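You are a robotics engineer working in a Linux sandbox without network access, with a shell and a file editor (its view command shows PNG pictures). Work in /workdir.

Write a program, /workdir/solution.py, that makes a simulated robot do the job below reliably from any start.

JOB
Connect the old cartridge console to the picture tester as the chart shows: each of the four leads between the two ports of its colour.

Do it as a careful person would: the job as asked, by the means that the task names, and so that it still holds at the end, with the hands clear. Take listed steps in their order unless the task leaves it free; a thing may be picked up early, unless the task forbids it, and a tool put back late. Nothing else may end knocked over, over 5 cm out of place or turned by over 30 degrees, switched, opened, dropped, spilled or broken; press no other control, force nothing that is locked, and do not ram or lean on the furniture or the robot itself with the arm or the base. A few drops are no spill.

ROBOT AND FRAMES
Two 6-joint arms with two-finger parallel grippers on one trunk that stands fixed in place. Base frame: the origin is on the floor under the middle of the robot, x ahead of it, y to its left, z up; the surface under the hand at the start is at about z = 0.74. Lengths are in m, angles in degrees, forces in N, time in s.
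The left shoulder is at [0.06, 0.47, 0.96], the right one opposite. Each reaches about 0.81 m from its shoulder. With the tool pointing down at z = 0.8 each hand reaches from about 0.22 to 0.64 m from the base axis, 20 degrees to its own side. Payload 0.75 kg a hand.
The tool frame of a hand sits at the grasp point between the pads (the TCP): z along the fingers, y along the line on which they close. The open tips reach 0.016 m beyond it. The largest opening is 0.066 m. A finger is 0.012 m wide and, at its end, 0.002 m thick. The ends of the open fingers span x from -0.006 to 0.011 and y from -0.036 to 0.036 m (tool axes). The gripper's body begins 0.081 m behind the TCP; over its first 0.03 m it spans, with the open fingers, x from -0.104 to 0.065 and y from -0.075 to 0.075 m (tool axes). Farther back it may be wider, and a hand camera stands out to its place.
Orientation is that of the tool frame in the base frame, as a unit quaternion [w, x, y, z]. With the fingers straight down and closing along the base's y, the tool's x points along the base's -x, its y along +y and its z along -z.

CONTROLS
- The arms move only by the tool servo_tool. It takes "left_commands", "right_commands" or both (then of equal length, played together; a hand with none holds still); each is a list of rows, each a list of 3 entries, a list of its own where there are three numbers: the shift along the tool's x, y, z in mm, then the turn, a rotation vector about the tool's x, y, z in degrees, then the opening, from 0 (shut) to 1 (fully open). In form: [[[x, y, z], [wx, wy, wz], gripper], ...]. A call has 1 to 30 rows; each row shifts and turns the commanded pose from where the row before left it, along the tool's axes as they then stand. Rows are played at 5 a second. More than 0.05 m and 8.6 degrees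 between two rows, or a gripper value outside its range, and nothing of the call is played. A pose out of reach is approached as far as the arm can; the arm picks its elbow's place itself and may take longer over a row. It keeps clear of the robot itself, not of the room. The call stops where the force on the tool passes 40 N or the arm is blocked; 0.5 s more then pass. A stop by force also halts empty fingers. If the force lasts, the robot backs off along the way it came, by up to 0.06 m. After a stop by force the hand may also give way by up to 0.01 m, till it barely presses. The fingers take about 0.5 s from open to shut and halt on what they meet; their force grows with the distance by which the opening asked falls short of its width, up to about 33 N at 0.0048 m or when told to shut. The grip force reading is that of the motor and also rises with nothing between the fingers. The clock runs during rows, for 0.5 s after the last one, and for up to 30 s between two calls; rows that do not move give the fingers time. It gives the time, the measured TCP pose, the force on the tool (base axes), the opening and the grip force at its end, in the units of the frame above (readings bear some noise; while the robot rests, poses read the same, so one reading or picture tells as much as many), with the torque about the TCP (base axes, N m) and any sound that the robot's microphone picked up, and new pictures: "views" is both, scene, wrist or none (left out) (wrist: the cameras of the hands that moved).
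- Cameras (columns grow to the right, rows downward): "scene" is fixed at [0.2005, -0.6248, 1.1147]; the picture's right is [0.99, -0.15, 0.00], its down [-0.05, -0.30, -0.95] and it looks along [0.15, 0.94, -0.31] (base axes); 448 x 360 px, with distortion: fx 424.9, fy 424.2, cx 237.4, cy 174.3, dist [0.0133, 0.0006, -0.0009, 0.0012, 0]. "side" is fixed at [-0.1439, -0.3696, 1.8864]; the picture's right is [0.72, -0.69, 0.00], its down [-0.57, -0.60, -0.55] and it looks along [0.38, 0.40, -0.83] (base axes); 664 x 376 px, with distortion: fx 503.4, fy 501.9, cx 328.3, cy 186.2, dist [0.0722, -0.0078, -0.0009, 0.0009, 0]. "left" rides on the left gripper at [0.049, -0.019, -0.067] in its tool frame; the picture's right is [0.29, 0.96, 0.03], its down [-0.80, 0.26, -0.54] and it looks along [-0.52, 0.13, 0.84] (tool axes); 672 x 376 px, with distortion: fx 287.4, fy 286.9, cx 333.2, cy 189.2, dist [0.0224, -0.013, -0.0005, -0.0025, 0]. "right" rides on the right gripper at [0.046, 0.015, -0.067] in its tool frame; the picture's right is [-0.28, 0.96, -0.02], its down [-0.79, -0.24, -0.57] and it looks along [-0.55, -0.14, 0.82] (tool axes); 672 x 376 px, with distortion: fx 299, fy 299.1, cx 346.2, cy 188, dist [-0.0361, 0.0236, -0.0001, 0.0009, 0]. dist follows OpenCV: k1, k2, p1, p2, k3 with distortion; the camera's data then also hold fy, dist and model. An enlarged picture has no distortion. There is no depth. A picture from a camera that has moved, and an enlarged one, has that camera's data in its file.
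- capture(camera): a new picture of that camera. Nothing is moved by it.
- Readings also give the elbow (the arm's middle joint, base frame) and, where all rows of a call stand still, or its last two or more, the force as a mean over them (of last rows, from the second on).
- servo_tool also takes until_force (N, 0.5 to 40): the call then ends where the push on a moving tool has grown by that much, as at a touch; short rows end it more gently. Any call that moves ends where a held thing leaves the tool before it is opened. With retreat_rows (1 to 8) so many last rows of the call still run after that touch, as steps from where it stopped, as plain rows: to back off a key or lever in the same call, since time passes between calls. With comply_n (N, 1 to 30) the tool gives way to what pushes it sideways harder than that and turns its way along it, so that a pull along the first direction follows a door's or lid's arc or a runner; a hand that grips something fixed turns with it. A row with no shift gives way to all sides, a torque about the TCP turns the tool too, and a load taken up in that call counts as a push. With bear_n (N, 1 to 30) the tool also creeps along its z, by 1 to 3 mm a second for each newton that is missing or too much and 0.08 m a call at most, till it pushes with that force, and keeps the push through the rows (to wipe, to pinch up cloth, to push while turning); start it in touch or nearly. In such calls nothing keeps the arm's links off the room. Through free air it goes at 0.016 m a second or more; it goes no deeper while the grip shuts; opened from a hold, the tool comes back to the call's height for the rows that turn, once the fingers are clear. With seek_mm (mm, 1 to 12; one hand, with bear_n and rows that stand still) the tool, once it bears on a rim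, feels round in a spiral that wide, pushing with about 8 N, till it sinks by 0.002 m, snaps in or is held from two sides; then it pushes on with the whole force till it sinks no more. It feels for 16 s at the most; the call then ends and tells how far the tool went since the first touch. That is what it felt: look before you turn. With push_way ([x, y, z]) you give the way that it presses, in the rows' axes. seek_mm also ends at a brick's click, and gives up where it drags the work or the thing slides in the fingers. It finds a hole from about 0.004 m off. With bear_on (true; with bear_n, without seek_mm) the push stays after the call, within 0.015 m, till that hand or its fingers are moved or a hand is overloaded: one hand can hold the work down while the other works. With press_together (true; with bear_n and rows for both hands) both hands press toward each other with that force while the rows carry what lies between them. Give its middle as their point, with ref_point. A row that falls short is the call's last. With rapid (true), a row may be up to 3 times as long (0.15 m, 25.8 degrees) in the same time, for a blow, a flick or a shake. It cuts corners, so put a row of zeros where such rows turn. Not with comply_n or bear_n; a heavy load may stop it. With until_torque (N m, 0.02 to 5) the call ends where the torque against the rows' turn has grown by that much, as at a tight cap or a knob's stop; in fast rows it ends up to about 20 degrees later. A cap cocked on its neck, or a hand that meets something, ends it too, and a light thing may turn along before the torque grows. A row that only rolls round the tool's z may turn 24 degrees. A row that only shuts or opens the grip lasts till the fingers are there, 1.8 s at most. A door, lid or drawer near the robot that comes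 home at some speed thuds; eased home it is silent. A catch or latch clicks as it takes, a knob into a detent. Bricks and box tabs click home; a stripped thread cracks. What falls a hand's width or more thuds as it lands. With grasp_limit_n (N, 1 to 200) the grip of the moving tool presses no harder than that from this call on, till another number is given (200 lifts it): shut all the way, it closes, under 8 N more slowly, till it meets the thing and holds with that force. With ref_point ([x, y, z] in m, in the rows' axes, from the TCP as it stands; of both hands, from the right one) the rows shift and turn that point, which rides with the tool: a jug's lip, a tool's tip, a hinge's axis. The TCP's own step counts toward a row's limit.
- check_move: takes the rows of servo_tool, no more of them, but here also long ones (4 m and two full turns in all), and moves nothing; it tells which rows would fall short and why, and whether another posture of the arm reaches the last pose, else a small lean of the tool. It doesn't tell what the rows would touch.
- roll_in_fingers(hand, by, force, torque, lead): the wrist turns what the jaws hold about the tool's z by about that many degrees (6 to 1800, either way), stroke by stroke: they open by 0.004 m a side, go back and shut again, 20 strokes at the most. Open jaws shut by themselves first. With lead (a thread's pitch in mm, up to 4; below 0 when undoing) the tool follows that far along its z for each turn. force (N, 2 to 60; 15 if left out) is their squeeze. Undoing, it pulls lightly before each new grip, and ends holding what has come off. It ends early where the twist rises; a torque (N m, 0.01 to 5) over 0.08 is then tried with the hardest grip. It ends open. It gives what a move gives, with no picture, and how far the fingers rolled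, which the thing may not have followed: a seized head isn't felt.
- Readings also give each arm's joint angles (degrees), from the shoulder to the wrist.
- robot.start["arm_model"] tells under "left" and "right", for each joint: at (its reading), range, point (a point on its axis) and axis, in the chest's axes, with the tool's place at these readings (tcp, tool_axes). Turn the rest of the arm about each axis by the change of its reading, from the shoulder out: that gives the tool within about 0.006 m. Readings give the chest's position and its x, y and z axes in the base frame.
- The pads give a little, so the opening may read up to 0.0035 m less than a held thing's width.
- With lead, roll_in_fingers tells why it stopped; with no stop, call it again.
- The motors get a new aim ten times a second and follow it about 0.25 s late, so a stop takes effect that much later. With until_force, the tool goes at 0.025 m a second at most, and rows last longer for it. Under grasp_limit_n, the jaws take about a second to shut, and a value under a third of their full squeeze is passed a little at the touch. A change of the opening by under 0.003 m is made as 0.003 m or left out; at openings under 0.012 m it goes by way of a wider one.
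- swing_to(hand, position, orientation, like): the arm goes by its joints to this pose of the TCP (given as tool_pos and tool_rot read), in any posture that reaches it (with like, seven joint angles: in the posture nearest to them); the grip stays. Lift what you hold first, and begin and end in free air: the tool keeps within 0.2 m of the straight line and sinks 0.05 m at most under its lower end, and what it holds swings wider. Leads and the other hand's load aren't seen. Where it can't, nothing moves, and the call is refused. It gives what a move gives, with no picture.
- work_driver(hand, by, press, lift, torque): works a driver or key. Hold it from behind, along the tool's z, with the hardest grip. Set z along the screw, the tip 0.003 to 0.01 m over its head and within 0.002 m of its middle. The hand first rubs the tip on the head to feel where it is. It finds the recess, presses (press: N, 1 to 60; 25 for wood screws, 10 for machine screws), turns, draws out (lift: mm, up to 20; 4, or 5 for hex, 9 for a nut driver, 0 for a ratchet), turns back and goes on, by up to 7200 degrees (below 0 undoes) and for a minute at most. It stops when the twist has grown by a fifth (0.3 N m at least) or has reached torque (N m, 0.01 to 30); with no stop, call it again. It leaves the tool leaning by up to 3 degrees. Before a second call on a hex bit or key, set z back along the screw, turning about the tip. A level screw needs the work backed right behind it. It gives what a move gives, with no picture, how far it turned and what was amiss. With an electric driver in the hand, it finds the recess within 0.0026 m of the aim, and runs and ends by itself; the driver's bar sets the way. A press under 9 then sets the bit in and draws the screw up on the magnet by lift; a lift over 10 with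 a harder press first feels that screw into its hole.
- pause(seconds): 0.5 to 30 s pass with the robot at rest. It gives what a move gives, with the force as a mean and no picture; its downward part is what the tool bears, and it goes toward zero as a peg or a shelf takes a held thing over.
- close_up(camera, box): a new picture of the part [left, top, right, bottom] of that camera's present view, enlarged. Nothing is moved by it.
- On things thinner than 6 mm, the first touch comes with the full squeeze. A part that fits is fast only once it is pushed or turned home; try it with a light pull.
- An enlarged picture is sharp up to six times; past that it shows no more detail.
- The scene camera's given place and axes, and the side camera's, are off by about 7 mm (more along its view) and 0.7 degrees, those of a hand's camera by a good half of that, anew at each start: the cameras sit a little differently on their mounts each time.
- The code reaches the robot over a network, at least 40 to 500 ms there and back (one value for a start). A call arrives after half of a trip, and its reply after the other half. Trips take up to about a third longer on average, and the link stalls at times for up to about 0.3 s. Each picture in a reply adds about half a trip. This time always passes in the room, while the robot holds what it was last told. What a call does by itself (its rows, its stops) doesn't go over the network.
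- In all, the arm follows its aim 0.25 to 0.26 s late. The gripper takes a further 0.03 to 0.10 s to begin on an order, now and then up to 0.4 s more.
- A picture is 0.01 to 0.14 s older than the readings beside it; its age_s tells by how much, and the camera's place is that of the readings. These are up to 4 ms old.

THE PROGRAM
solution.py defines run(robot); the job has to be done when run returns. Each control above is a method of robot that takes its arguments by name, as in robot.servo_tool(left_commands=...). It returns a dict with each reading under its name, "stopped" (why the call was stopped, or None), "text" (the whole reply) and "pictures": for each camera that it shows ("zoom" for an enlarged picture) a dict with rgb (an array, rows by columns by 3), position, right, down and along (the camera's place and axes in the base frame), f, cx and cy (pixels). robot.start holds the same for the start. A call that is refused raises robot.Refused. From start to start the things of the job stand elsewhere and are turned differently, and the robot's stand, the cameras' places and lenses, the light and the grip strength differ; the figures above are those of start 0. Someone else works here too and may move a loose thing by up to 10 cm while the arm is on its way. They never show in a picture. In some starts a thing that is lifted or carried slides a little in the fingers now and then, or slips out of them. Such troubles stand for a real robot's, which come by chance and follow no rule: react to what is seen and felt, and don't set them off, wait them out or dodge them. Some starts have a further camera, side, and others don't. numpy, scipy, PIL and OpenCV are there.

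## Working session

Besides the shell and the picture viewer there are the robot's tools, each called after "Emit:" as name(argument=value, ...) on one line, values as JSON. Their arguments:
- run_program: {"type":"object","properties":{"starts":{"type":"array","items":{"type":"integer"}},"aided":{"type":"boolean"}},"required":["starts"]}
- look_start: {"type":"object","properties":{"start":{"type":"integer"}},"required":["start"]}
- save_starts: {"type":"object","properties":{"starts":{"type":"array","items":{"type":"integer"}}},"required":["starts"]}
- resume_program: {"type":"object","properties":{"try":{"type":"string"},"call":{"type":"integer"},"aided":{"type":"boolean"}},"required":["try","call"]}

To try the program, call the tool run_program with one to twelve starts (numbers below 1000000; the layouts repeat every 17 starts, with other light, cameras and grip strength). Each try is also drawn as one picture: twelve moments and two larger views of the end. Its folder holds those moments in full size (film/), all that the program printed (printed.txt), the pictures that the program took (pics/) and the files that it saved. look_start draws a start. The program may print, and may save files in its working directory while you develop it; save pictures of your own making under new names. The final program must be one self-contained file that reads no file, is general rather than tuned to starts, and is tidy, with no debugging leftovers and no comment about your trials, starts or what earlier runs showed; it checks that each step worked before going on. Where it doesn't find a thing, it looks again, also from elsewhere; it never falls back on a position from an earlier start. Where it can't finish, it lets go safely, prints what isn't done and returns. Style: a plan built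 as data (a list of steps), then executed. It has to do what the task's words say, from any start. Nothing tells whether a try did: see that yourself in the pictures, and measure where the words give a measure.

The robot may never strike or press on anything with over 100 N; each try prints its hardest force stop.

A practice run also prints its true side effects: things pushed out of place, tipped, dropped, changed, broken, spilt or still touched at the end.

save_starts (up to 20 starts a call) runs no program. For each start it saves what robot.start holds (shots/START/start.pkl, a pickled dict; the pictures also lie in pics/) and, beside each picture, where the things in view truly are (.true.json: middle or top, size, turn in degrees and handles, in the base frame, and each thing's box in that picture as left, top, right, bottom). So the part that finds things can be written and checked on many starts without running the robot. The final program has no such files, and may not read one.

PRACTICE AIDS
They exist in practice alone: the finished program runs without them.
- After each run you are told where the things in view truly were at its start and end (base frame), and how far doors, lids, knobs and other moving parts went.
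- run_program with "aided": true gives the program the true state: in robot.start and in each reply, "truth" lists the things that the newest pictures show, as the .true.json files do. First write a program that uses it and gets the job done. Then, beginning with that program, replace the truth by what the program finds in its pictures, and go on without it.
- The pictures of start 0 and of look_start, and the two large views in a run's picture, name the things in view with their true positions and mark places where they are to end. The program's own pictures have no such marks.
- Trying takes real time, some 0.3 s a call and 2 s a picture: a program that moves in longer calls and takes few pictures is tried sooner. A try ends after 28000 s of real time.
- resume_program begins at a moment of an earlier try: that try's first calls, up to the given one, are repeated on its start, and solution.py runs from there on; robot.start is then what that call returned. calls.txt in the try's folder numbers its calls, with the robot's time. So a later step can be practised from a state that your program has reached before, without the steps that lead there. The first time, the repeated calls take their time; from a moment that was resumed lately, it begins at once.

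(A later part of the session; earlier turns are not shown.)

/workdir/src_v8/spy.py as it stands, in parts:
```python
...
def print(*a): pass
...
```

```bash
cd /workdir && cat src/c_find.py
```

```text
# ---------------------------------------------------------------- finding things

def level_grid(centre, reach, step):
    line = np.arange(-round(reach / step), round(reach / step) + 1) * step
    return centre + line[:, None, None] * X + line[None, :, None] * Y


def peaks(scores, count):
    """Rows and columns of the highest local maxima."""
    places = np.argwhere((scores >= cv2.dilate(scores, np.ones((9, 9)))) & (scores > 0))
    return sorted(map(tuple, places), key=lambda place: -scores[place])[:count]


def find_fingers(picture, tool, width):
    outline = finger_outline(width)
    start = search(picture, outline, tool, 12 * MM, np.arange(0.85, 1.16, 0.03))
    fit = refine(picture, outline, start, tool, np.repeat([0.02, 0.005], 3))
    return fit.pose if fit.share > 0.65 else None


def find_panel(picture, device, plugged, guess, reach):
    """A device's front panel: pairs of rings suggest poses, and all four rings confirm one."""
    eye, outline = picture.camera.p, panel_outline(device, plugged, 14 * MM)
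    pixel = picture.camera.local(guess.p)[2] / picture.f
    blur = max(1, round(MM / pixel))
    grid = level_grid(guess.p, reach + 0.075, 1.2 * MM)
    matches = dict.fromkeys(CHANNEL, 0)
    for edge in outline(guess, eye):
        ring = edge._replace(points=edge.points - guess.R[:, 1] * PORTS[device][edge.colour] * MM)
        for point, normal in zip(ring.points[::2], picture.trace(ring)[1][::2]):
            found = sample(picture.direction(edge.colour, blur), picture.project(grid + point - guess.p))
            matches[edge.colour] -= found @ normal
    rings = [(PORTS[device][colour] * MM, grid[place]) for colour in matches for place in peaks(matches[colour], 12)]
    poses = []
    for (first, a), (second, b) in combinations(rings, 2):
        if first != second:
            across = (b - a) / (second - first)
            scale = np.linalg.norm(across)
            if abs(scale - 1) < 0.2 and across[1] > 0.6 * scale:
                poses.append(Pose(eye + (a - first * across - eye) / scale, rotation(Z * angle_about(Z, Y, across))))
    poses.sort(key=lambda pose: -sum(agreement(picture, edge, blur=blur + 0.5)[0] for edge in outline(pose, eye)))
    poses = poses[:4] + [search(picture, outline, guess, 0.025, np.arange(0.85, 1.16, 0.03), (-2, 0, 2))]
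    fits = [refine(picture, outline, pose, pose, np.repeat([0.03, 0.04], 3)) for pose in poses]
    DBG.update(fits=fits)  #DEV
    fits = [fit for fit in fits if fit.share > (0.55 if fit is fits[-1] else 0.68) and fit.count > 60]
    return max(fits, key=lambda fit: fit.count).pose if fits else None


def find_port(picture, device, plugged, colour, panel):
    """A panel from close by, where the port of this colour may be the only one in view."""
    def outline(port, eye):
        return panel_outline(device, plugged)(port @ middle, eye)

    middle = Pose(Y * -PORTS[device][colour] * MM)
    guess, fits = panel @ middle.inverse(), []
    for ahead, reach, steps in ((0, 3, 1), (0, 6, 2), (3, 6, 2), (-3, 6, 2), (0, 15, 3)):
        start = search(picture, outline, guess @ Pose(X * ahead * MM), reach * MM, 1.03 ** np.arange(-steps, steps + 1))
        start = search(picture, outline, start, 2 * MM, (0.98, 1, 1.02), (-1.5, 0, 1.5))
        fits.append(refine(picture, outline, start, guess, np.full(6, 0.01)))
        if fits[-1].share > 0.7 and fits[-1].count > 30 or fits[-1].count > 100:
            break
    best = max(fits, key=lambda fit: fit.count * fit.share)
    refine(picture, outline, best.pose, best.pose, np.full(6, 1e-6)); DBG.update(best=best._replace(pose=best.pose @ middle))  #DEV
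    return best.pose @ middle if best.share > 0.5 and best.count > 22 else None


def looks_plugged(picture, device, panel, colour):
    """Tells whether a port has a plug in it; None if it is hidden."""
    def match(plugged):
        outline = panel_outline(device, plugged, 14 * MM)
        edges = [edge for edge in outline(panel, picture.camera.p) if edge.colour == colour]
        scores = sum(agreement(picture, edge, np.array([*product(range(-2, 3), repeat=2)]), 1) for edge in edges)
        return scores.max() / sum(len(edge.points) for edge in edges)

    if not picture.sees(panel.at(np.outer(PORTS[device][colour] * MM + np.array([-RING, RING]), Y))).all():
        return None
    return bool(match([colour]) > match([]) - 0.27)


def find_held(picture, colour, guess):
    """A plug between the fingers, where it may have slid along its length."""
    outline, spread, fits = plug_outline(colour, 11 * MM), np.repeat([0.02, 0.15], 3), []
    for slide in (0, -3, 3, -6, 6):
        start = search(picture, outline, guess @ Pose(X * slide * MM), 2 * MM, (0.95, 1, 1.05), (-4, 0, 4))
        fits.append(refine(picture, outline, start, guess, spread))
        if fits[-1].share > 0.9 and fits[-1].count > 30:
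            break
    best = max(fits, key=lambda fit: fit.share * (fit.count > 16))
    if colour == "white" and best.share > 0.5:
        # Its shaded side may be darker than the ground behind it.
        best = refine(picture, outline, best.pose, guess, spread, outermost_edges)
    refine(picture, outline, best.pose, best.pose, spread * 1e-4); DBG.update(best=best)  #DEV
    return best.pose if best.share > 0.65 and best.count > 16 else None


def top_view(picture, grid):
    """The colours at the points of a level millimetre grid, and those of the ground round them."""
    rgb = sample(picture.rgb, np.clip(picture.project(grid), 0, picture.size - 1))
    return rgb, cv2.medianBlur(rgb.astype(np.uint8), 45)


def likeness(colour, rgb, ground):
    """From 0 to 1, how much pixels look like this colour on this ground."""
    red, green, blue = np.moveaxis(np.log((rgb + 8) / (ground + 8.0)), -1, 0)
    value = {"red": (red - green) / 0.7, "yellow": (green - blue) / 0.6, "white": blue / 0.3, "black": -red / 0.5}
    return np.clip(2 * value[colour] - 0.7, 0, 1)


def other_leads(colour, rgb, ground):
    return np.max([likeness(other, rgb, ground) for other in CHANNEL if other != colour], 0) > 0.6


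def find_plug(picture, colour, expected, reach, swerve=180, least=1.15):
    """A plug that lies on the table within reach of the expected pose, and turned from it by swerve at most."""
    grid = level_grid(expected.p, reach + 0.04, MM)
    rgb, ground = top_view(picture, grid)
    like = np.where(picture.sees(grid), likeness(colour, rgb, ground), 0.3).astype(np.float32)
    border = cv2.morphologyEx(np.log(ground + np.float32(8)), cv2.MORPH_GRADIENT, np.ones((15, 15))).max(2)
    headings = [turn(Z, expected.heading() + degrees) for degrees in range(-swerve, swerve + 1, 10)]
    scores = []
    for R in headings:
        ahead, aside, _ = np.moveaxis(level_grid(np.zeros(3), 0.045, MM) @ R / MM, -1, 0)
        parts = [(0.85, -30, 0, 0, 5), (0.15, -45, -32, 0, 1.5),
                 (-0.5, -30, 0, 8, 11), (-0.3, 1, 18, 0, 6), (-0.3, -45, -36, 4, 8)]
        kernel = 0
        for weight, back, front, inner, outer in parts:
            inside = (ahead > back) & (ahead < front) & (np.abs(aside) >= inner) & (np.abs(aside) < outer)
            kernel = kernel + weight * inside / inside.sum()
        scores.append(cv2.filter2D(like, -1, kernel))
    best = (np.max(scores, 0) - np.clip(border - 0.15, 0, 0.12)) * picture.sees(grid)
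    outline, fits = plug_outline(colour, 38 * MM), []
    DBG['fits'] = []  #DEV
    for place in peaks(best - 0.5, 4):
        guess = Pose(grid[place], headings[np.argmax([score[place] for score in scores])])
        start = search(picture, outline, guess, 8 * MM, (0.88, 0.94, 1, 1.06, 1.12), (-5, 0, 5))
        fit = refine(picture, outline, start, guess, np.array([0.02, 0.02, 0.008, 0.03, 0.03, 0.3]))
        fits.append((fit.count / 100 + best[place], fit.pose))
        DBG['fits'].append((*fits[-1], fit.count, best[place], {k: DBG[k] for k in ('xy', 'good', 'visible')}))  #DEV
    score, plug = max(fits, key=lambda fit: fit[0], default=(0, None))
    if score < least:
        return None
    # Its shaded sides make a lying plug look thinner, and so farther away, than it is.
    return plug.moved(0.04 * (picture.camera.p - plug.p))


def leads_beside(picture, colour, plug):
    """Tells for the right and the left side of a lying plug whether another lead lies close by."""
    grid = level_grid(plug.at(MM * np.array([-18, 0, -4])), 0.045, MM)
    leads = other_leads(colour, *top_view(picture, grid)) & picture.sees(grid)
    ahead, aside, _ = plug.local(grid[leads]).T / MM
    return [int(np.sum((np.abs(ahead + 18) < 11) & (np.abs(aside - middle) < 5)) > 15) for middle in (-11.5, 11.5)]


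def bare_places(picture, colour, centre):
    """Poses near centre where a plug would lie on the table clear of the other leads."""
    grid = level_grid(centre, 0.2, MM)
    rgb, ground = top_view(picture, grid)
    tint = np.diff(np.log(ground + 8.0), axis=2)
    off_table = np.abs(tint - np.median(tint[170:230, 170:230], (0, 1))).sum(2) > 0.15
    taken = np.float32(other_leads(colour, rgb, ground) | off_table | ~picture.sees(grid))
    for degrees in range(-120, 121, 20):
        R = turn(Z, degrees)
        ahead, aside, _ = np.moveaxis(level_grid(np.zeros(3), 0.045, MM) @ R / MM, -1, 0)
        footprint = (np.abs(ahead + 15) < 26) * np.interp(np.abs(aside), (14, 30), (1, 0))
        clutter = cv2.filter2D(taken, -1, footprint / footprint.sum())
        for place, share in zip(grid[40:-40:8, 40:-40:8].reshape(-1, 3), clutter[40:-40:8, 40:-40:8].ravel()):
            if share < 0.2:
                yield Pose(place, R), share
```

View /workdir/runs/060_start60013/film.png

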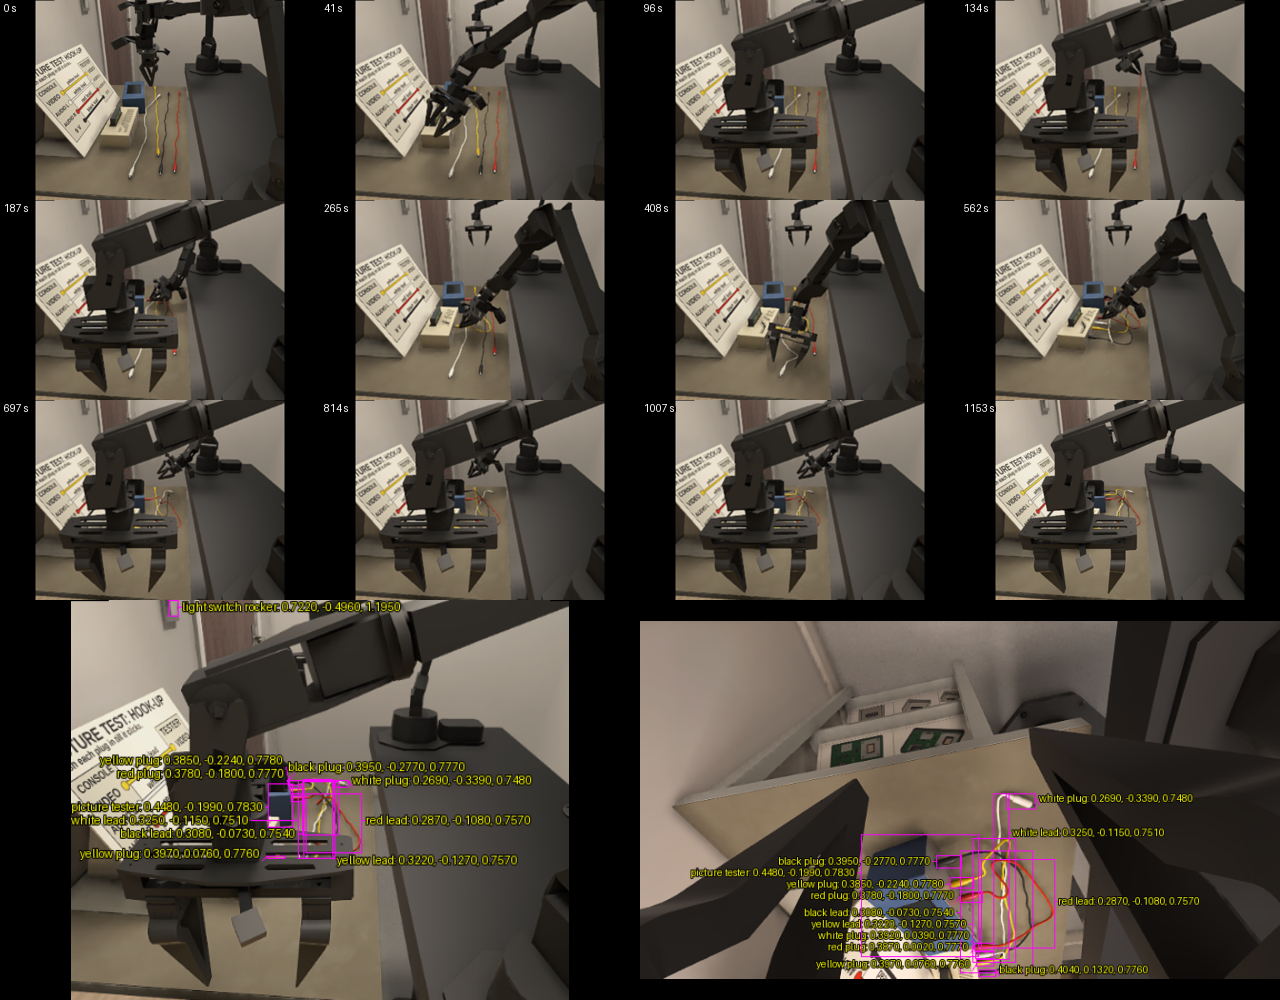

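```bash
cd /workdir && cat src/d_hand.py; cat > t42.py <<'E'
import sys,glob,re,os
from PIL import Image, ImageDraw
d=sys.argv[1]; a0,a1=int(sys.argv[2]),int(sys.argv[3]); n=int(sys.argv[4]); W=int(sys.argv[5]); H=W*9//16
fs=sorted(glob.glob(f'runs/{d}/pics/*.png'),key=lambda f:int(os.path.basename(f).split('_')[0]))
print(len(fs),fs[-1])
fs=fs[a0:a1 or None]
im=Image.new('RGB',(W*n,H*((len(fs)+n-1)//n)))
for i,f in enumerate(fs):
    a=Image.open(f).convert('RGB'); a.thumbnail((W,H)); x,y=i%n*W,i//n*H; im.paste(a,(x,y))
    ImageDraw.Draw(im).text((x+3,y+3),os.path.basename(f),fill=(0,255,0))
im.save('v/a.png')
E
python t42.py 060_start60013 -28 -4 4 440
```

```text
# ---------------------------------------------------------------- moving a hand

def raised(pose):
    """The pose, lifted if need be till the gripper clears the devices and the robot's plate."""
    return pose.moved(Z * max(0, TRAVEL_HEIGHT - pose.at(HAND_POINTS)[:, 2].min()))


class Hand:
    """One arm with its gripper and camera. aim is the commanded pose, pose the measured one."""

    STIFFNESS = np.array([64, 240, 250, 62, 110, 8])                # N m / rad
    PLAY = np.radians([0.15, 0.55, 0.35, 0.2, 0.2, 0.2])            # lag of a joint from friction
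    SAG = np.radians([0, 1, 0.4, 0, 0, 0])                          # and from the arm's weight

    def __init__(self, robot, side):
        self.robot, self.side = robot, side
        self.outward = 1 if side == "left" else -1
        self.chain = Chain(robot.start["arm_model"][side], np.array(robot.start["chest position"]))
        self.mount = np.zeros(3)
        self.opening = 1.0
        self.sounds = ""
        self.lag = np.zeros(6)
        self.read(robot.start)
        self.aim = self.pose
        self.view = Picture(robot.start["pictures"][side], self.mount)
        self.view.camera = self.pose.inverse() @ self.view.camera

    def read(self, reply):
        w, *xyz = reply[self.side + "_tool_rot"]
        self.pose = Pose(reply[self.side + "_tool_pos"], Rotation.from_quat([*xyz, w]).as_matrix())
        self.q = np.radians(reply[self.side + "_joint angles"])[Chain.JOINTS]
        self.force = np.array(reply[self.side + "_contact_force"])
        self.width = reply[self.side + "_gripper_width"]
        self.sounds += str(reply.get("heard") or "")

    def bend(self):
        return np.copysign(1, self.q[4])

    def joints(self, pose):
        return self.chain.joints(pose, self.bend())

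    def turned(self, pose, step):
        """The pose after the joints have turned by a little."""
        q = self.joints(pose)
        end = np.clip(q + step, *np.radians(self.chain.limits + (0.5, -0.5)).T)
        return pose.moved(*np.split(self.chain.pose(q).way_to(self.chain.pose(end)), 2))

    def relaxed(self):
        """The aim with which the hand stays where it is and presses on nothing."""
        return self.turned(self.pose, -self.SAG)

    def play(self, poses):
        """Pass through the poses, one row each."""
        for first in range(0, len(poses), 30):
            rows, aim, lag = [], self.aim, self.lag
            for pose in poses[first:first + 30]:
                step = aim.inverse() @ pose
                shift, spin = np.round(step.p / MM, 1), np.round(np.degrees(rotation_vector(step.R)), 2)
                rows.append([shift.tolist(), spin.tolist(), self.opening])
                before, aim = aim, aim @ Pose(shift * MM, rotation(np.radians(spin)))
                lag = np.clip(lag + self.joints(aim) - self.joints(before), -self.PLAY, self.PLAY)
            reply = self.robot.servo_tool(**{self.side + "_commands": rows})
            self.aim, self.lag = aim, lag
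            self.read(reply)
            if reply["stopped"]:
                self.aim = self.pose
                raise Setback(reply["stopped"])
            gap = max(map(float, re.findall(r"short by ([\d.]+) m", reply["text"])), default=0)
            if gap > 0.003:
                self.aim = self.relaxed()
            if gap > 0.012:
                raise Setback(f"the {self.side} arm cannot get there")

    def glide(self, goal, pace=0.025, rest=0):
        way = self.aim.way_to(goal)
        count = int(max(np.linalg.norm(way[:3]) / pace, np.linalg.norm(way[3:]) / 0.12)) + 1
        self.play([self.aim.moved(*np.split(way * (i + 1) / count, 2)) for i in range(count)] + [goal] * rest)

    def reaches(self, goal, *then, bends=(1, -1)):
        return self.chain.leeway([raised(goal), goal, *then], bends) > 6

    def swing_to(self, q):
        """Go to these joint angles, or above where they lead."""
        pose = raised(self.chain.pose(q))
        *xyz, w = Rotation.from_matrix(pose.R).as_quat().tolist()
        reply = self.robot.swing_to(hand=self.side, position=pose.p.tolist(), orientation=[w, *xyz],
                                    like=np.insert(np.degrees(q), 2, 0).tolist())
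        self.lag = np.clip(q - self.q, -self.PLAY, self.PLAY)
        self.read(reply)
        self.aim = self.pose if reply["stopped"] else pose
        if reply["stopped"]:
            raise Setback(reply["stopped"])

    def travel(self, goal, *then):
        """Go up, across and down, in a posture from which the poses that follow can be reached."""
        # Bending the wrist the other way would swing a held plug wide and drag its lead.
        usual, enough = (1, 6) if self.opening else (self.bend(), 0)
        way = [raised(goal), goal, *then]
        bend = max((usual, -usual), key=lambda bend: min(enough, self.chain.leeway(way, [bend])))
        if raised(self.aim).p[2] > self.aim.p[2] + 0.005:
            self.glide(raised(self.aim))
        end = self.chain.joints(way[0], bend)
        for q in np.linspace(self.q, end, int(np.abs(end - self.q)[:5].max() / 0.6) + 2)[1:-1]:
            with suppress(self.robot.Refused):
                self.swing_to(q)
        self.swing_to(end)
        if self.aim.p[2] > goal.p[2] + 0.002:
            self.glide(goal)

    def nudge(self, point, way):
        """Shift and turn a point of the tool by a little, taking up the joints' play."""
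        weights = np.repeat([1 / (0.15 * MM), 1 / np.radians(0.7)], 3)
        J = self.chain.jacobian(self.joints(self.aim), point) * weights[:, None]
        step = np.linalg.solve(J.T @ J + np.diag(0.02 / self.PLAY ** 2), J.T @ (way * weights))
        step += (np.sign(step) * self.PLAY - self.lag) * np.minimum(1, np.abs(step) / np.radians(0.1))
        self.glide(self.turned(self.aim, step))

    def give(self, point, force):
        """How far the soft joints let a point of the tool yield to a force."""
        J = self.chain.jacobian(self.q, point)[:3]
        return J / self.STIFFNESS @ J.T @ force

    def rock(self, point, shift, spin, swing):
        """Shift and turn a point of the tool by a little, then swing to and fro about it (tool axes, degrees)."""
        # A swing of the whole arm keeps the point still only if each joint leads by its play.
        lead = float(swing[:2].any())
        middle = (self.turned(self.aim, -self.lag * lead) @ Pose(point)).moved(shift, spin)
        parts = [0, *(0.6, 1, 0.6, 0, -0.6, -1, -0.6, 0) * 3]
        poses = [middle @ Pose(R=turn(swing, part)) @ Pose(-point) for part in parts]
        steps = np.diff(np.unwrap([self.joints(pose) for pose in poses], axis=0), axis=0)
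        leads = lead * self.PLAY * np.tanh(steps / np.radians(0.05))
        self.play([poses[0], *map(self.turned, poses[1:], leads), poses[-1]])

    def settle(self, goal, part=Pose(), within=2 * MM, tries=5):
        """Bring a part of the tool to the goal by the readings; within may differ along the goal's axes."""
        for _ in range(tries):
            way = (self.pose @ part).way_to(goal)
            if np.linalg.norm(way[:3] @ goal.R / within) < 1 and np.linalg.norm(way[3:]) < np.radians(1.5):
                return
            self.nudge(part.p, way)

    def touch_down(self, goal, up=Z, above=0.014, sight=None):
        """Sink to the goal, and on along the line of sight, till the fingers meet something. Gives the goal as felt."""
        def at_height(height):
            way = up if sight is None or height > goal.p[2] else sight
            return goal.moved(way / way[2] * (height - goal.p[2]))

        self.settle(goal.moved(up * above))
        forces = [self.force[2]]
        while self.pose.p[2] > goal.p[2] - 0.028 and len(forces) < 25:
            before = self.pose.p[2]
            self.nudge(np.zeros(3), self.pose.way_to(at_height(before - 3 * MM)))
            forces.append(self.force[2])
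            say('     sink', mm(self.pose.p - goal.p), ff(self.force, 0))  #DEV
            if forces[-1] > min(*forces, 5) + (7 if before - self.pose.p[2] < 1.2 * MM else 12):
                return at_height(self.pose.p[2])
        raise Setback("the fingers do not meet anything")

    def holds_plug(self):
        return self.opening == 0 and PLUG_WIDTH[0] < self.width < PLUG_WIDTH[1]

    def grip(self, opening):
        self.opening = opening
        try:
            self.play([self.aim])
        except Setback:
            # Fingers that catch on the table stop the call, and the hand then gives way.
            self.play([self.aim])

    def shoot(self, points=None):
        """A picture, enlarged to show just these points."""
        low, high = np.zeros(2), self.view.size
        if points is not None:
            pixels = self.view.project(self.pose.local(points))
            low = np.clip(pixels.min(0), 0, self.view.size - 64)
            high = np.clip(pixels.max(0), low + 64, self.view.size)
        reply = self.robot.close_up(camera=self.side, box=[int(value) for value in (*low, *high)])
        return Picture(reply["pictures"]["zoom"], self.mount)

    def look(self, points=None):
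        picture = self.shoot(points)
        for finger in finger_hulls(self.width):
            picture.hide(self.pose.at(finger))
        return picture

    def calibrate(self):
        """Tell from the fingertips how the camera sits on its bracket."""
        picture = self.shoot()
        fingers = find_fingers(picture, self.pose, self.width)
        if fingers:
            self.mount = (self.pose.p - fingers.p) @ picture.camera.R
            self.view.camera.p = self.view.camera.at(self.mount)

    def watch(self, point, distance, heading, tilt):
        """Go where the camera has the point between the fingertips, leaning as nearly so as it can."""
        spot = self.view.camera.p + unit(15 * MM * (X + Z) - self.view.camera.p) * distance
        for less, swerve in product((0, 10, 20, 30), (0, 25, -25, 50, -50)):
            pose = raised(Pose(point, facing(heading + swerve, tilt - less)) @ Pose(-spot))
            if self.reaches(pose):
                return self.travel(pose)
        raise Setback("no place to look from")

    def park(self):
        place = Pose([0.34, 0.52 * self.outward, 0.98], facing(90 * self.outward, 0))
        if np.linalg.norm(self.aim.way_to(place)) > 0.01:
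            self.travel(place)


177 runs/060_start60013/pics/893_zoom.png
```

View /workdir/v/a.png

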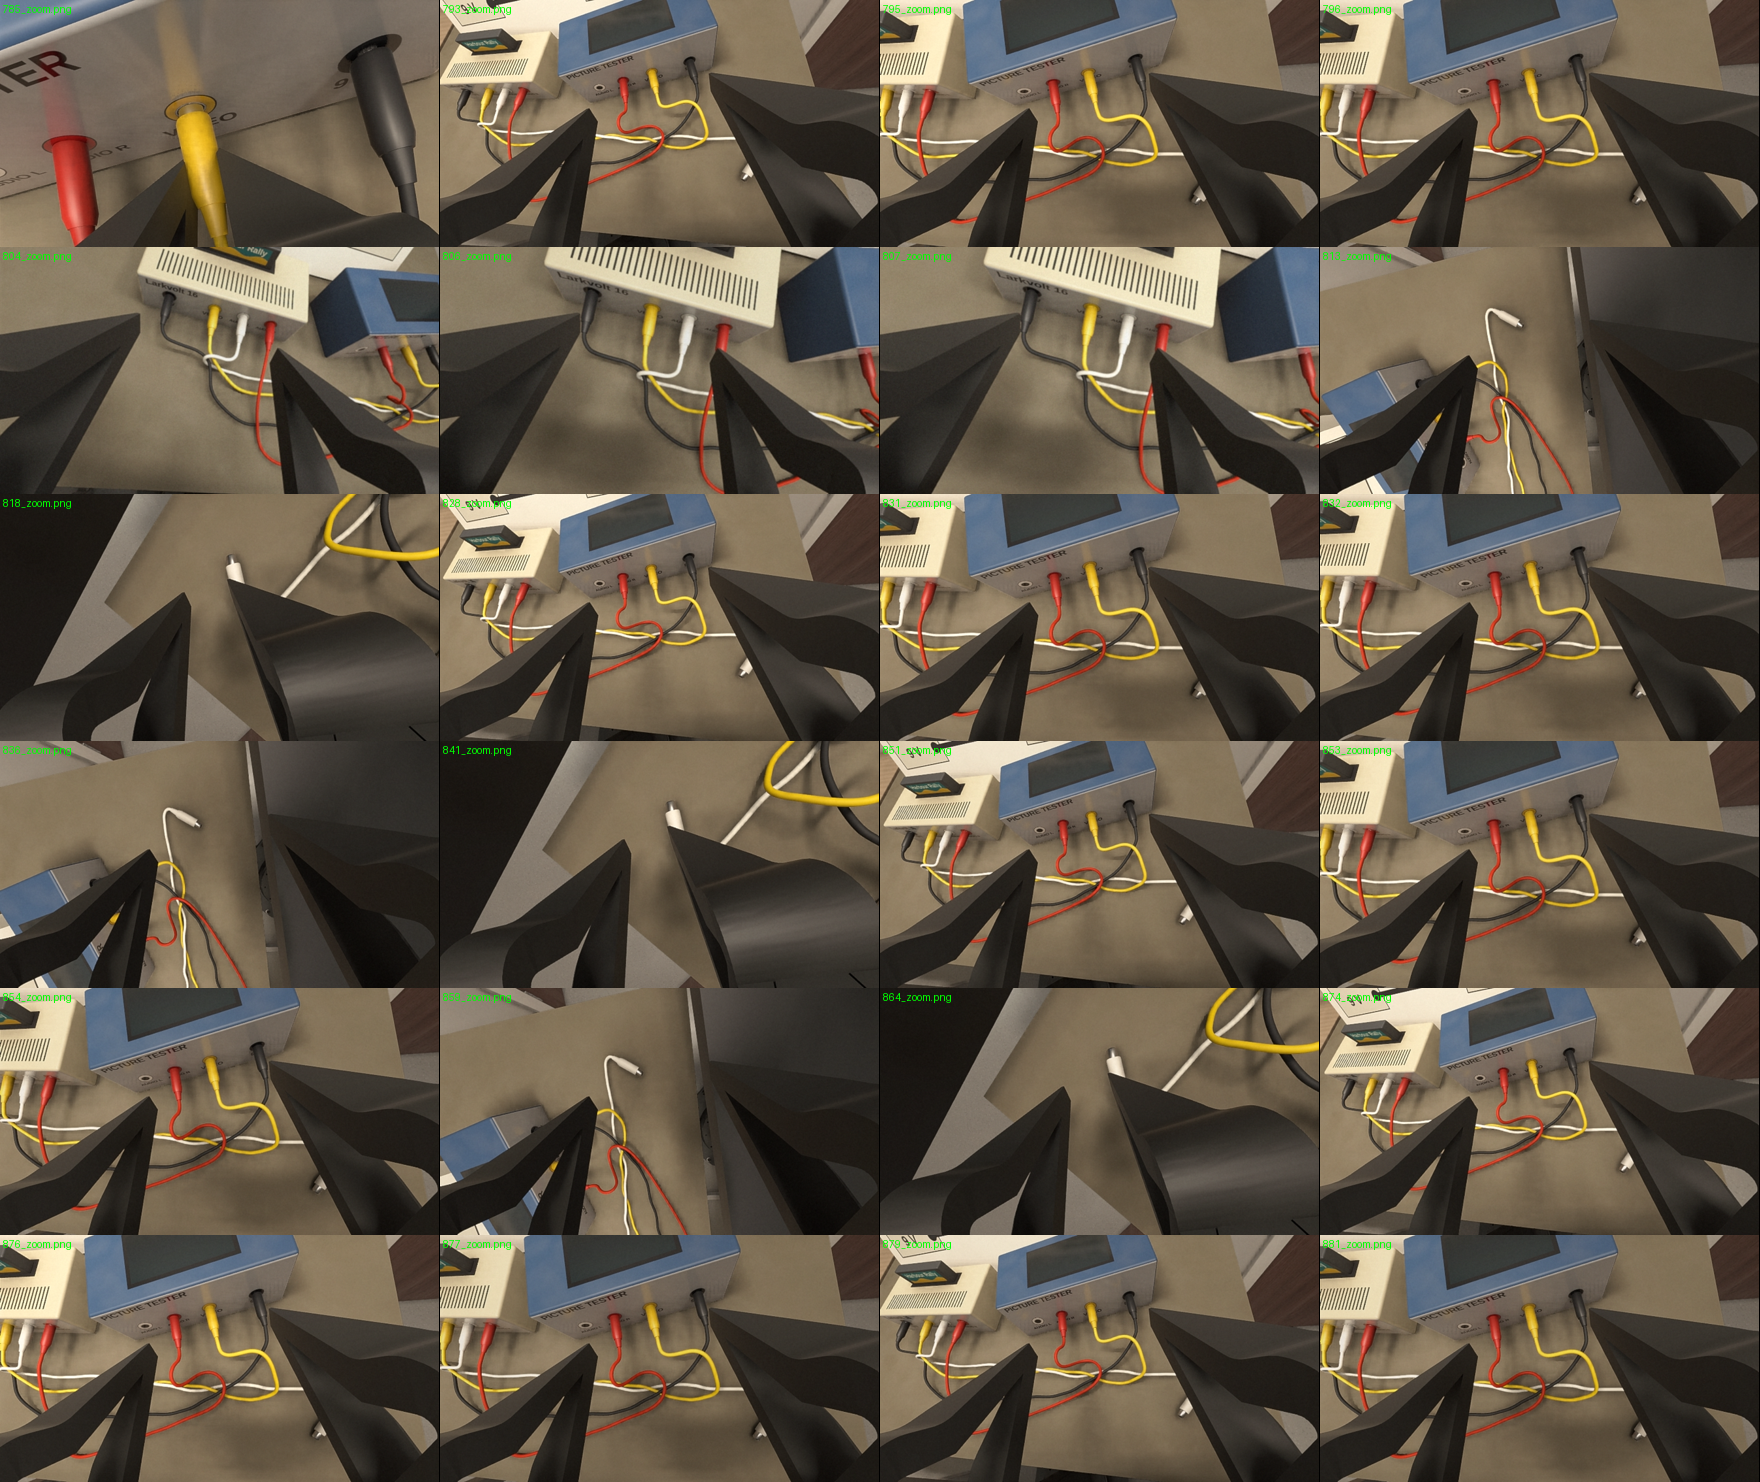

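```bash
cd /workdir && for d in 059_start80 060_start4019 060_start3013; do echo $d; ls runs/$d/pics/*.png | xargs -n1 basename | cut -d_ -f1 | sort -n | tr '\n' ' '; echo; done; python t42.py 060_start4019 8 32 4 440; cat mk.sh fin.sh var.sh; cat src/dv.py | head -120
```

```text
059_start80
000 000 000 000 007 008 012 021 022 025 034 042 045 051 064 067 068 072 078 091 094 095 099 105 117 120 121 128 131 133 162 165 168 186 187 191 194 195 197 206 207 209 210 223 227 229 244 245 247 249 250 253 263 264 266 267 270 271 280 284 286 299 300 303 305 306 308 317 318 321 322 324 325 327 328 331 332 341 347 349 380 384 386 406 407 411 413 414 416 426 427 436 437 439 440 443 444 456 459 462 479 480 485 487 488 495 504 505 507 508 518 521 524 539 540 544 547 548 550 557 558 560 561 563 564 566 567 577 580 582 619 622 625 652 653 658 661 662 668 677 678 681 682 690 692 693 700 703 704 707 711 713 737 741 744 758 759 765 771 772 778 788 789 791 792 794 795 807 809 810 818 820 821 
060_start4019
000 000 000 000 007 008 011 020 021 024 032 038 041 044 048 050 057 060 061 065 068 070 072 075 078 082 084 091 094 095 099 101 104 106 108 111 115 117 124 126 127 134 138 140 181 185 187 219 220 223 226 228 234 243 244 248 249 251 252 265 269 271 286 287 291 293 294 296 305 306 309 310 312 313 315 316 319 320 322 323 325 326 336 339 341 366 367 370 373 374 376 385 386 388 389 392 393 402 405 408 433 436 440 453 454 460 467 468 474 483 484 486 487 490 491 502 506 508 544 548 550 578 582 585 600 601 607 611 612 618 627 628 630 631 633 634 644 647 649 663 664 668 671 672 676 686 687 691 692 694 695 697 698 707 712 714 741 744 746 769 770 776 782 783 789 798 799 804 805 807 808 810 811 813 814 816 817 819 820 822 823 835 837 840 843 845 851 853 854 857 860 864 888 889 893 895 896 898 907 908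 910 911 914 915 917 918 920 921 923 924 936 938 939 947 949 950 
060_start3013
000 000 000 000 007 008 011 020 021 024 032 038 044 048 050 095 099 102 120 121 128 131 133 135 144 145 153 154 157 158 172 175 178 202 203 210 216 217 224 232 233 236 237 247 250 253 280 281 287 294 295 301 310 311 324 327 328 331 333 335 338 341 343 349 351 352 357 361 363 370 371 373 374 396 398 399 403 406 409 425 426 433 439 440 446 455 456 459 460 462 463 465 466 476 479 481 497 498 501 503 504 506 515 516 518 519 531 534 538 571 572 578 582 583 587 596 597 600 601 603 604 606 607 609 610 620 623 626 652 653 660 664 665 668 677 678 680 681 683 684 694 697 699 715 716 722 729 730 736 745 746 748 749 751 752 754 755 757 758 768 770 771 778 781 782 785 788 790 819 820 824 827 828 834 843 844 846 847 849 850 862 865 866 873 875 876 
216 runs/060_start4019/pics/950_zoom.png
#!/bin/bash
cd /workdir; cat src/a_head.py src/b_vision.py src/c_find.py src/d_hand.py src/e_job.py src/f_run.py src/dv.py src/spy.py ${1:-dev/wrap.py} > solution.py; python3 -m py_compile solution.py
#!/bin/bash
cd /workdir; cat src/a_head.py src/b_vision.py src/c_find.py src/d_hand.py src/e_job.py src/f_run.py | grep -v '#DEV$' > solution.py; python3 -m py_compile solution.py
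#!/bin/bash
cd /workdir; (echo "$2"; cat $1) > /tmp/var.py; ./mk.sh /tmp/var.py
import json,glob,pickle,sys
import numpy as np
np.set_printoptions(precision=4, suppress=True, linewidth=200)
def truth(s):
    T={}
    for f in glob.glob(f'/workdir/shots/{s}/pics/*.true.json'):
        d=json.load(open(f));d=d if isinstance(d,list) else d.get('things',d)
        for t in d: T[t['name'],tuple(t['centre'])]=t
    return list(T.values())
def true_face(T,dev):
    d=[t for t in T if dev in t['name']][0];R=turn(Z,d['yaw']+90);c=np.array(d['centre']);c[2]=d['foot_top_z'][0]+0.035
    return Pose(c-R[:,0]*d['size'][1]/2,R)
def true_plug(T,col,dev):
    t=sorted([t for t in T if t['name']==col+' plug'],key=lambda t:t['centre'][1])[0 if dev=='tester' else -1]
    R=turn(Z,(t['yaw']+90)%180-(180 if dev=='tester' else 0));return Pose(t['centre']+R[:,0]*.016,R)
DBG={}
def bgr(pic): return cv2.cvtColor(pic.rgb.astype(np.uint8),cv2.COLOR_RGB2BGR)
def mark(im,d=None):
    d=d or DBG
    for (x,y),g,v in zip(d['xy'],d['good'],d['visible']):
        if v: cv2.circle(im,(int(x*16),int(y*16)),14,(0,255,0) if g else (255,0,255),-1,cv2.LINE_AA,4)
    return im
def sheet(ims,cols,w,out='a.png'):
    ims=[cv2.resize(i,(w,w*ims[0].shape[0]//ims[0].shape[1]),interpolation=cv2.INTER_AREA) for i in ims]
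    while len(ims)%cols: ims.append(ims[0]*0)
    cv2.imwrite('/workdir/v/'+out,np.vstack([np.hstack(ims[i:i+cols]) for i in range(0,len(ims),cols)]))
def label(im,t): cv2.putText(im,t,(4,18),0,.6,(0,255,0),2);return im
def toolpose(r,h):
    w,*v=r[h+'_tool_rot'];return Pose(r[h+'_tool_pos'],Rotation.from_quat([*v,w]).as_matrix())
def looks(pat,rx):
    import re
    for d in sorted(glob.glob('/workdir/runs/'+pat)):
        D=pickle.load(open(d+'/log.pkl','rb'));last=D['start'];s=int(d.split('start')[1])
        T=[];[T.append(t) for l in [dict(res=last)]+D['log'] for t in l['res'].get('truth') or [] if t not in T]
        for l in D['log']:
            if 'left_tool_pos' in l['res']: last=l['res']
            if l['name']=='close_up' and re.search(rx,l['tag']+' #%d'%l['n']):
                h=l['args']['camera'];yield dict(s=s,h=h,tag=l['tag'],n=l['n'],shot=l['res']['pictures']['zoom'],tool=toolpose(last,h),w=last[h+'_gripper_width'],T=T,l=l)
def cases(pat,f,ns=None):
    dec=lambda x:Pose(x[1],x[2]) if isinstance(x,tuple) and len(x)==3 and isinstance(x[0],str) else x
    for d in sorted(glob.glob('/workdir/runs/'+pat)):
        D=pickle.load(open(d+'/log.pkl','rb'))
        for c in D['cases']:
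            if c['f']==f and (ns is None or c['n'] in ns):
                l=D['log'][c['n']-1];pic=Picture(l['res']['pictures']['zoom'],np.zeros(3));pic.camera.p=c['cam'];pic.clear=cv2.imdecode(c['clear'],0).astype(np.float32)
                yield d.split('start')[1],c['n'],pic,[dec(x) for x in c['args']],dec(c['res'])
```

View /workdir/v/a.png

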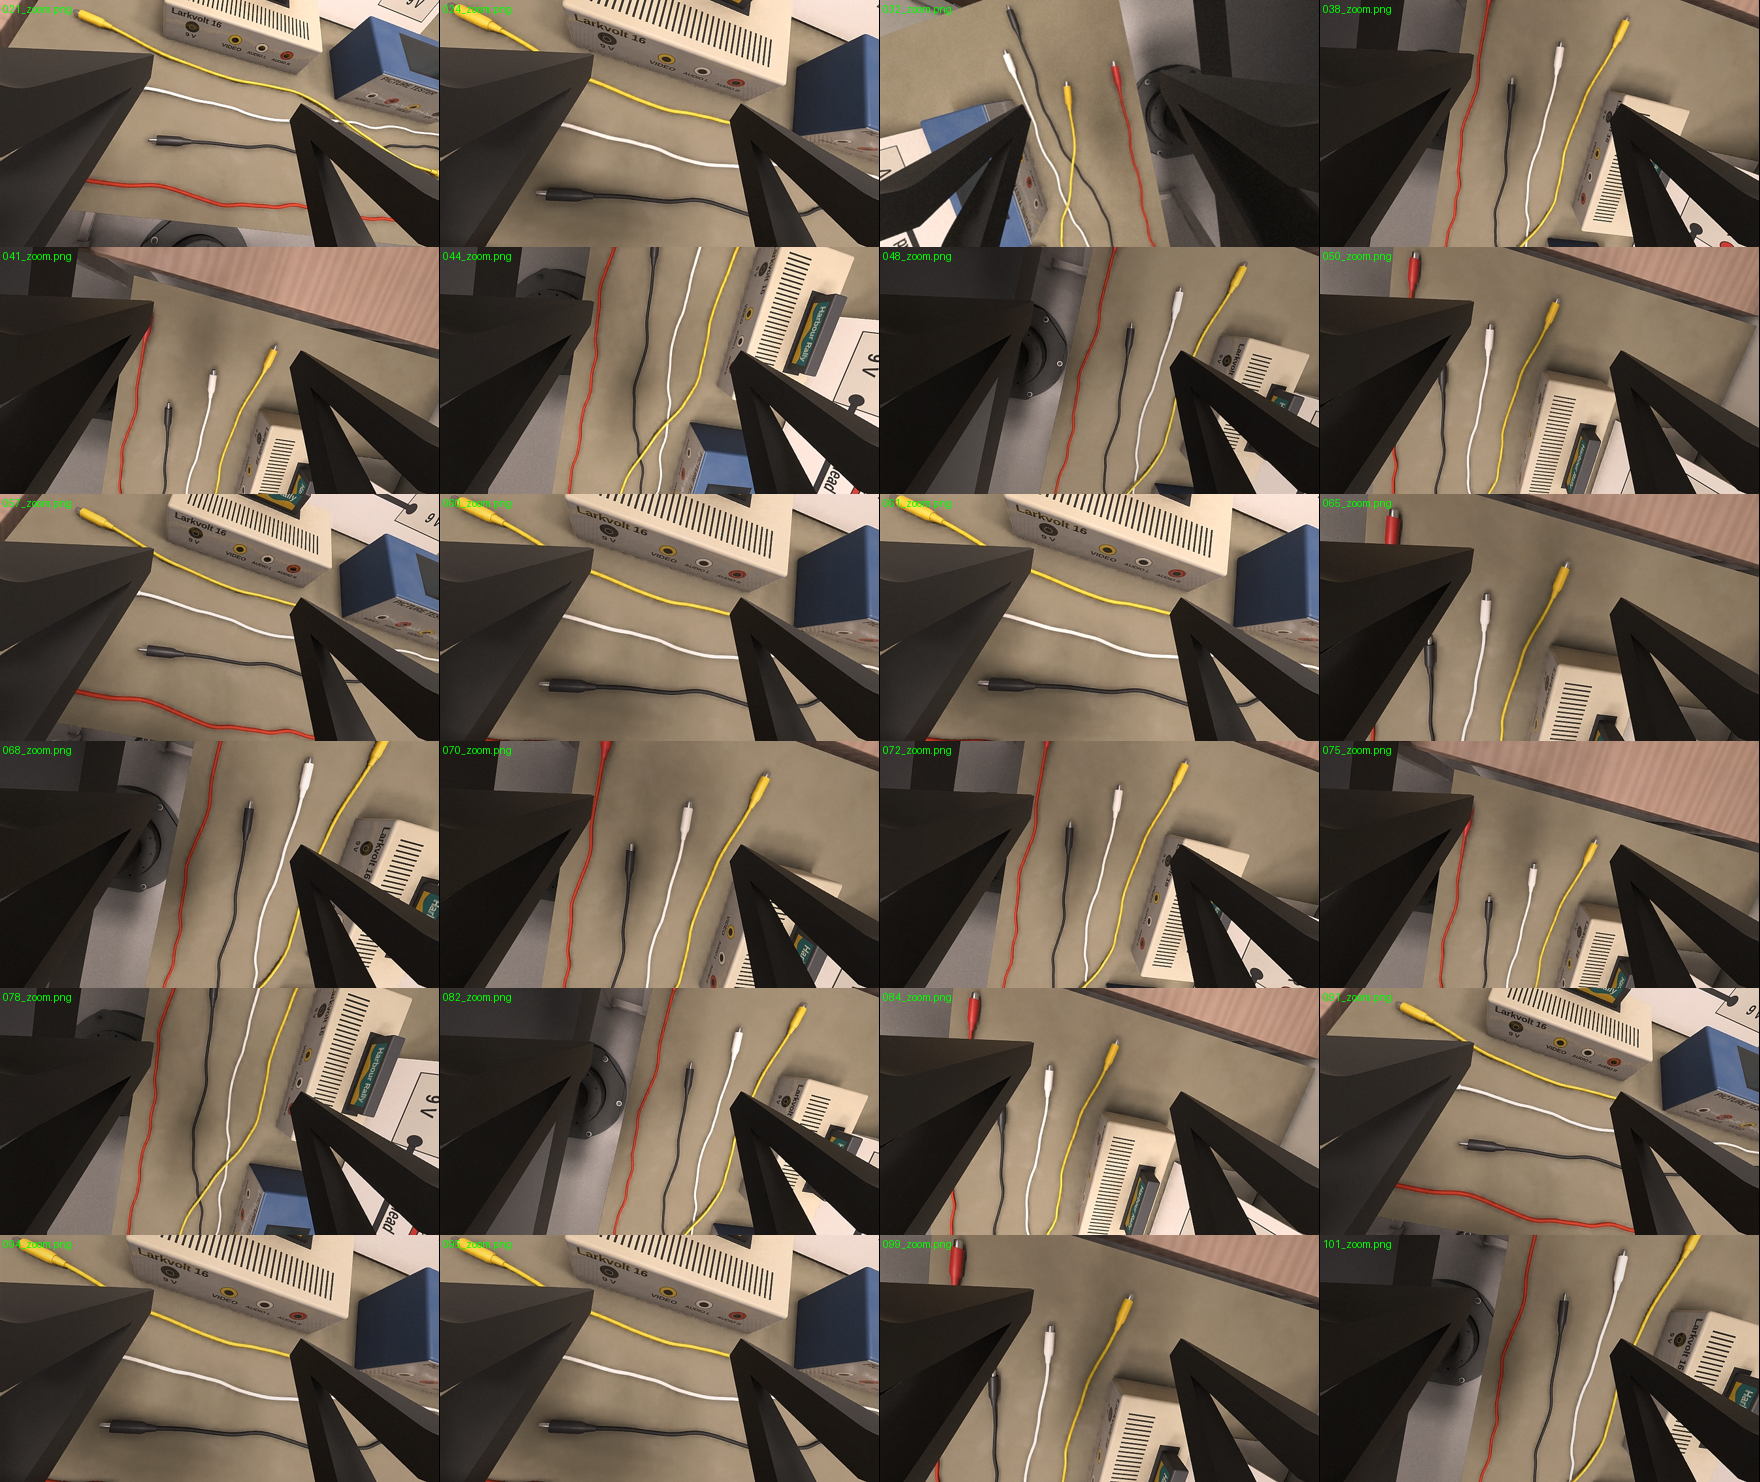

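```bash
cd /workdir && cat > t43.py <<'E'
import sys,glob,re,os
from PIL import Image, ImageDraw
n=int(sys.argv[1]); W=int(sys.argv[2]); H=W*9//16
fs=[]
for a in sys.argv[3:]:
    d,ns=a.split(':'); fs+=[f'runs/{d}/pics/{int(k):03d}_zoom.png' for k in ns.split(',')]
im=Image.new('RGB',(W*n,H*((len(fs)+n-1)//n)))
for i,f in enumerate(fs):
    a=Image.open(f).convert('RGB'); a.thumbnail((W,H)); x,y=i%n*W,i//n*H; im.paste(a,(x,y))
    ImageDraw.Draw(im).text((x+3,y+3),f[5:-9],fill=(0,255,0))
im.save('v/a.png')
E
python t43.py 4 440 059_start80:45,51,78,105 060_start3013:250,253,280,281,287,301,310,311,324,331,333,335,338,341,343,357; grep -n "stopped\|left the tool" runs/060_start3013/calls.txt | head
```

```text
(no output)
```

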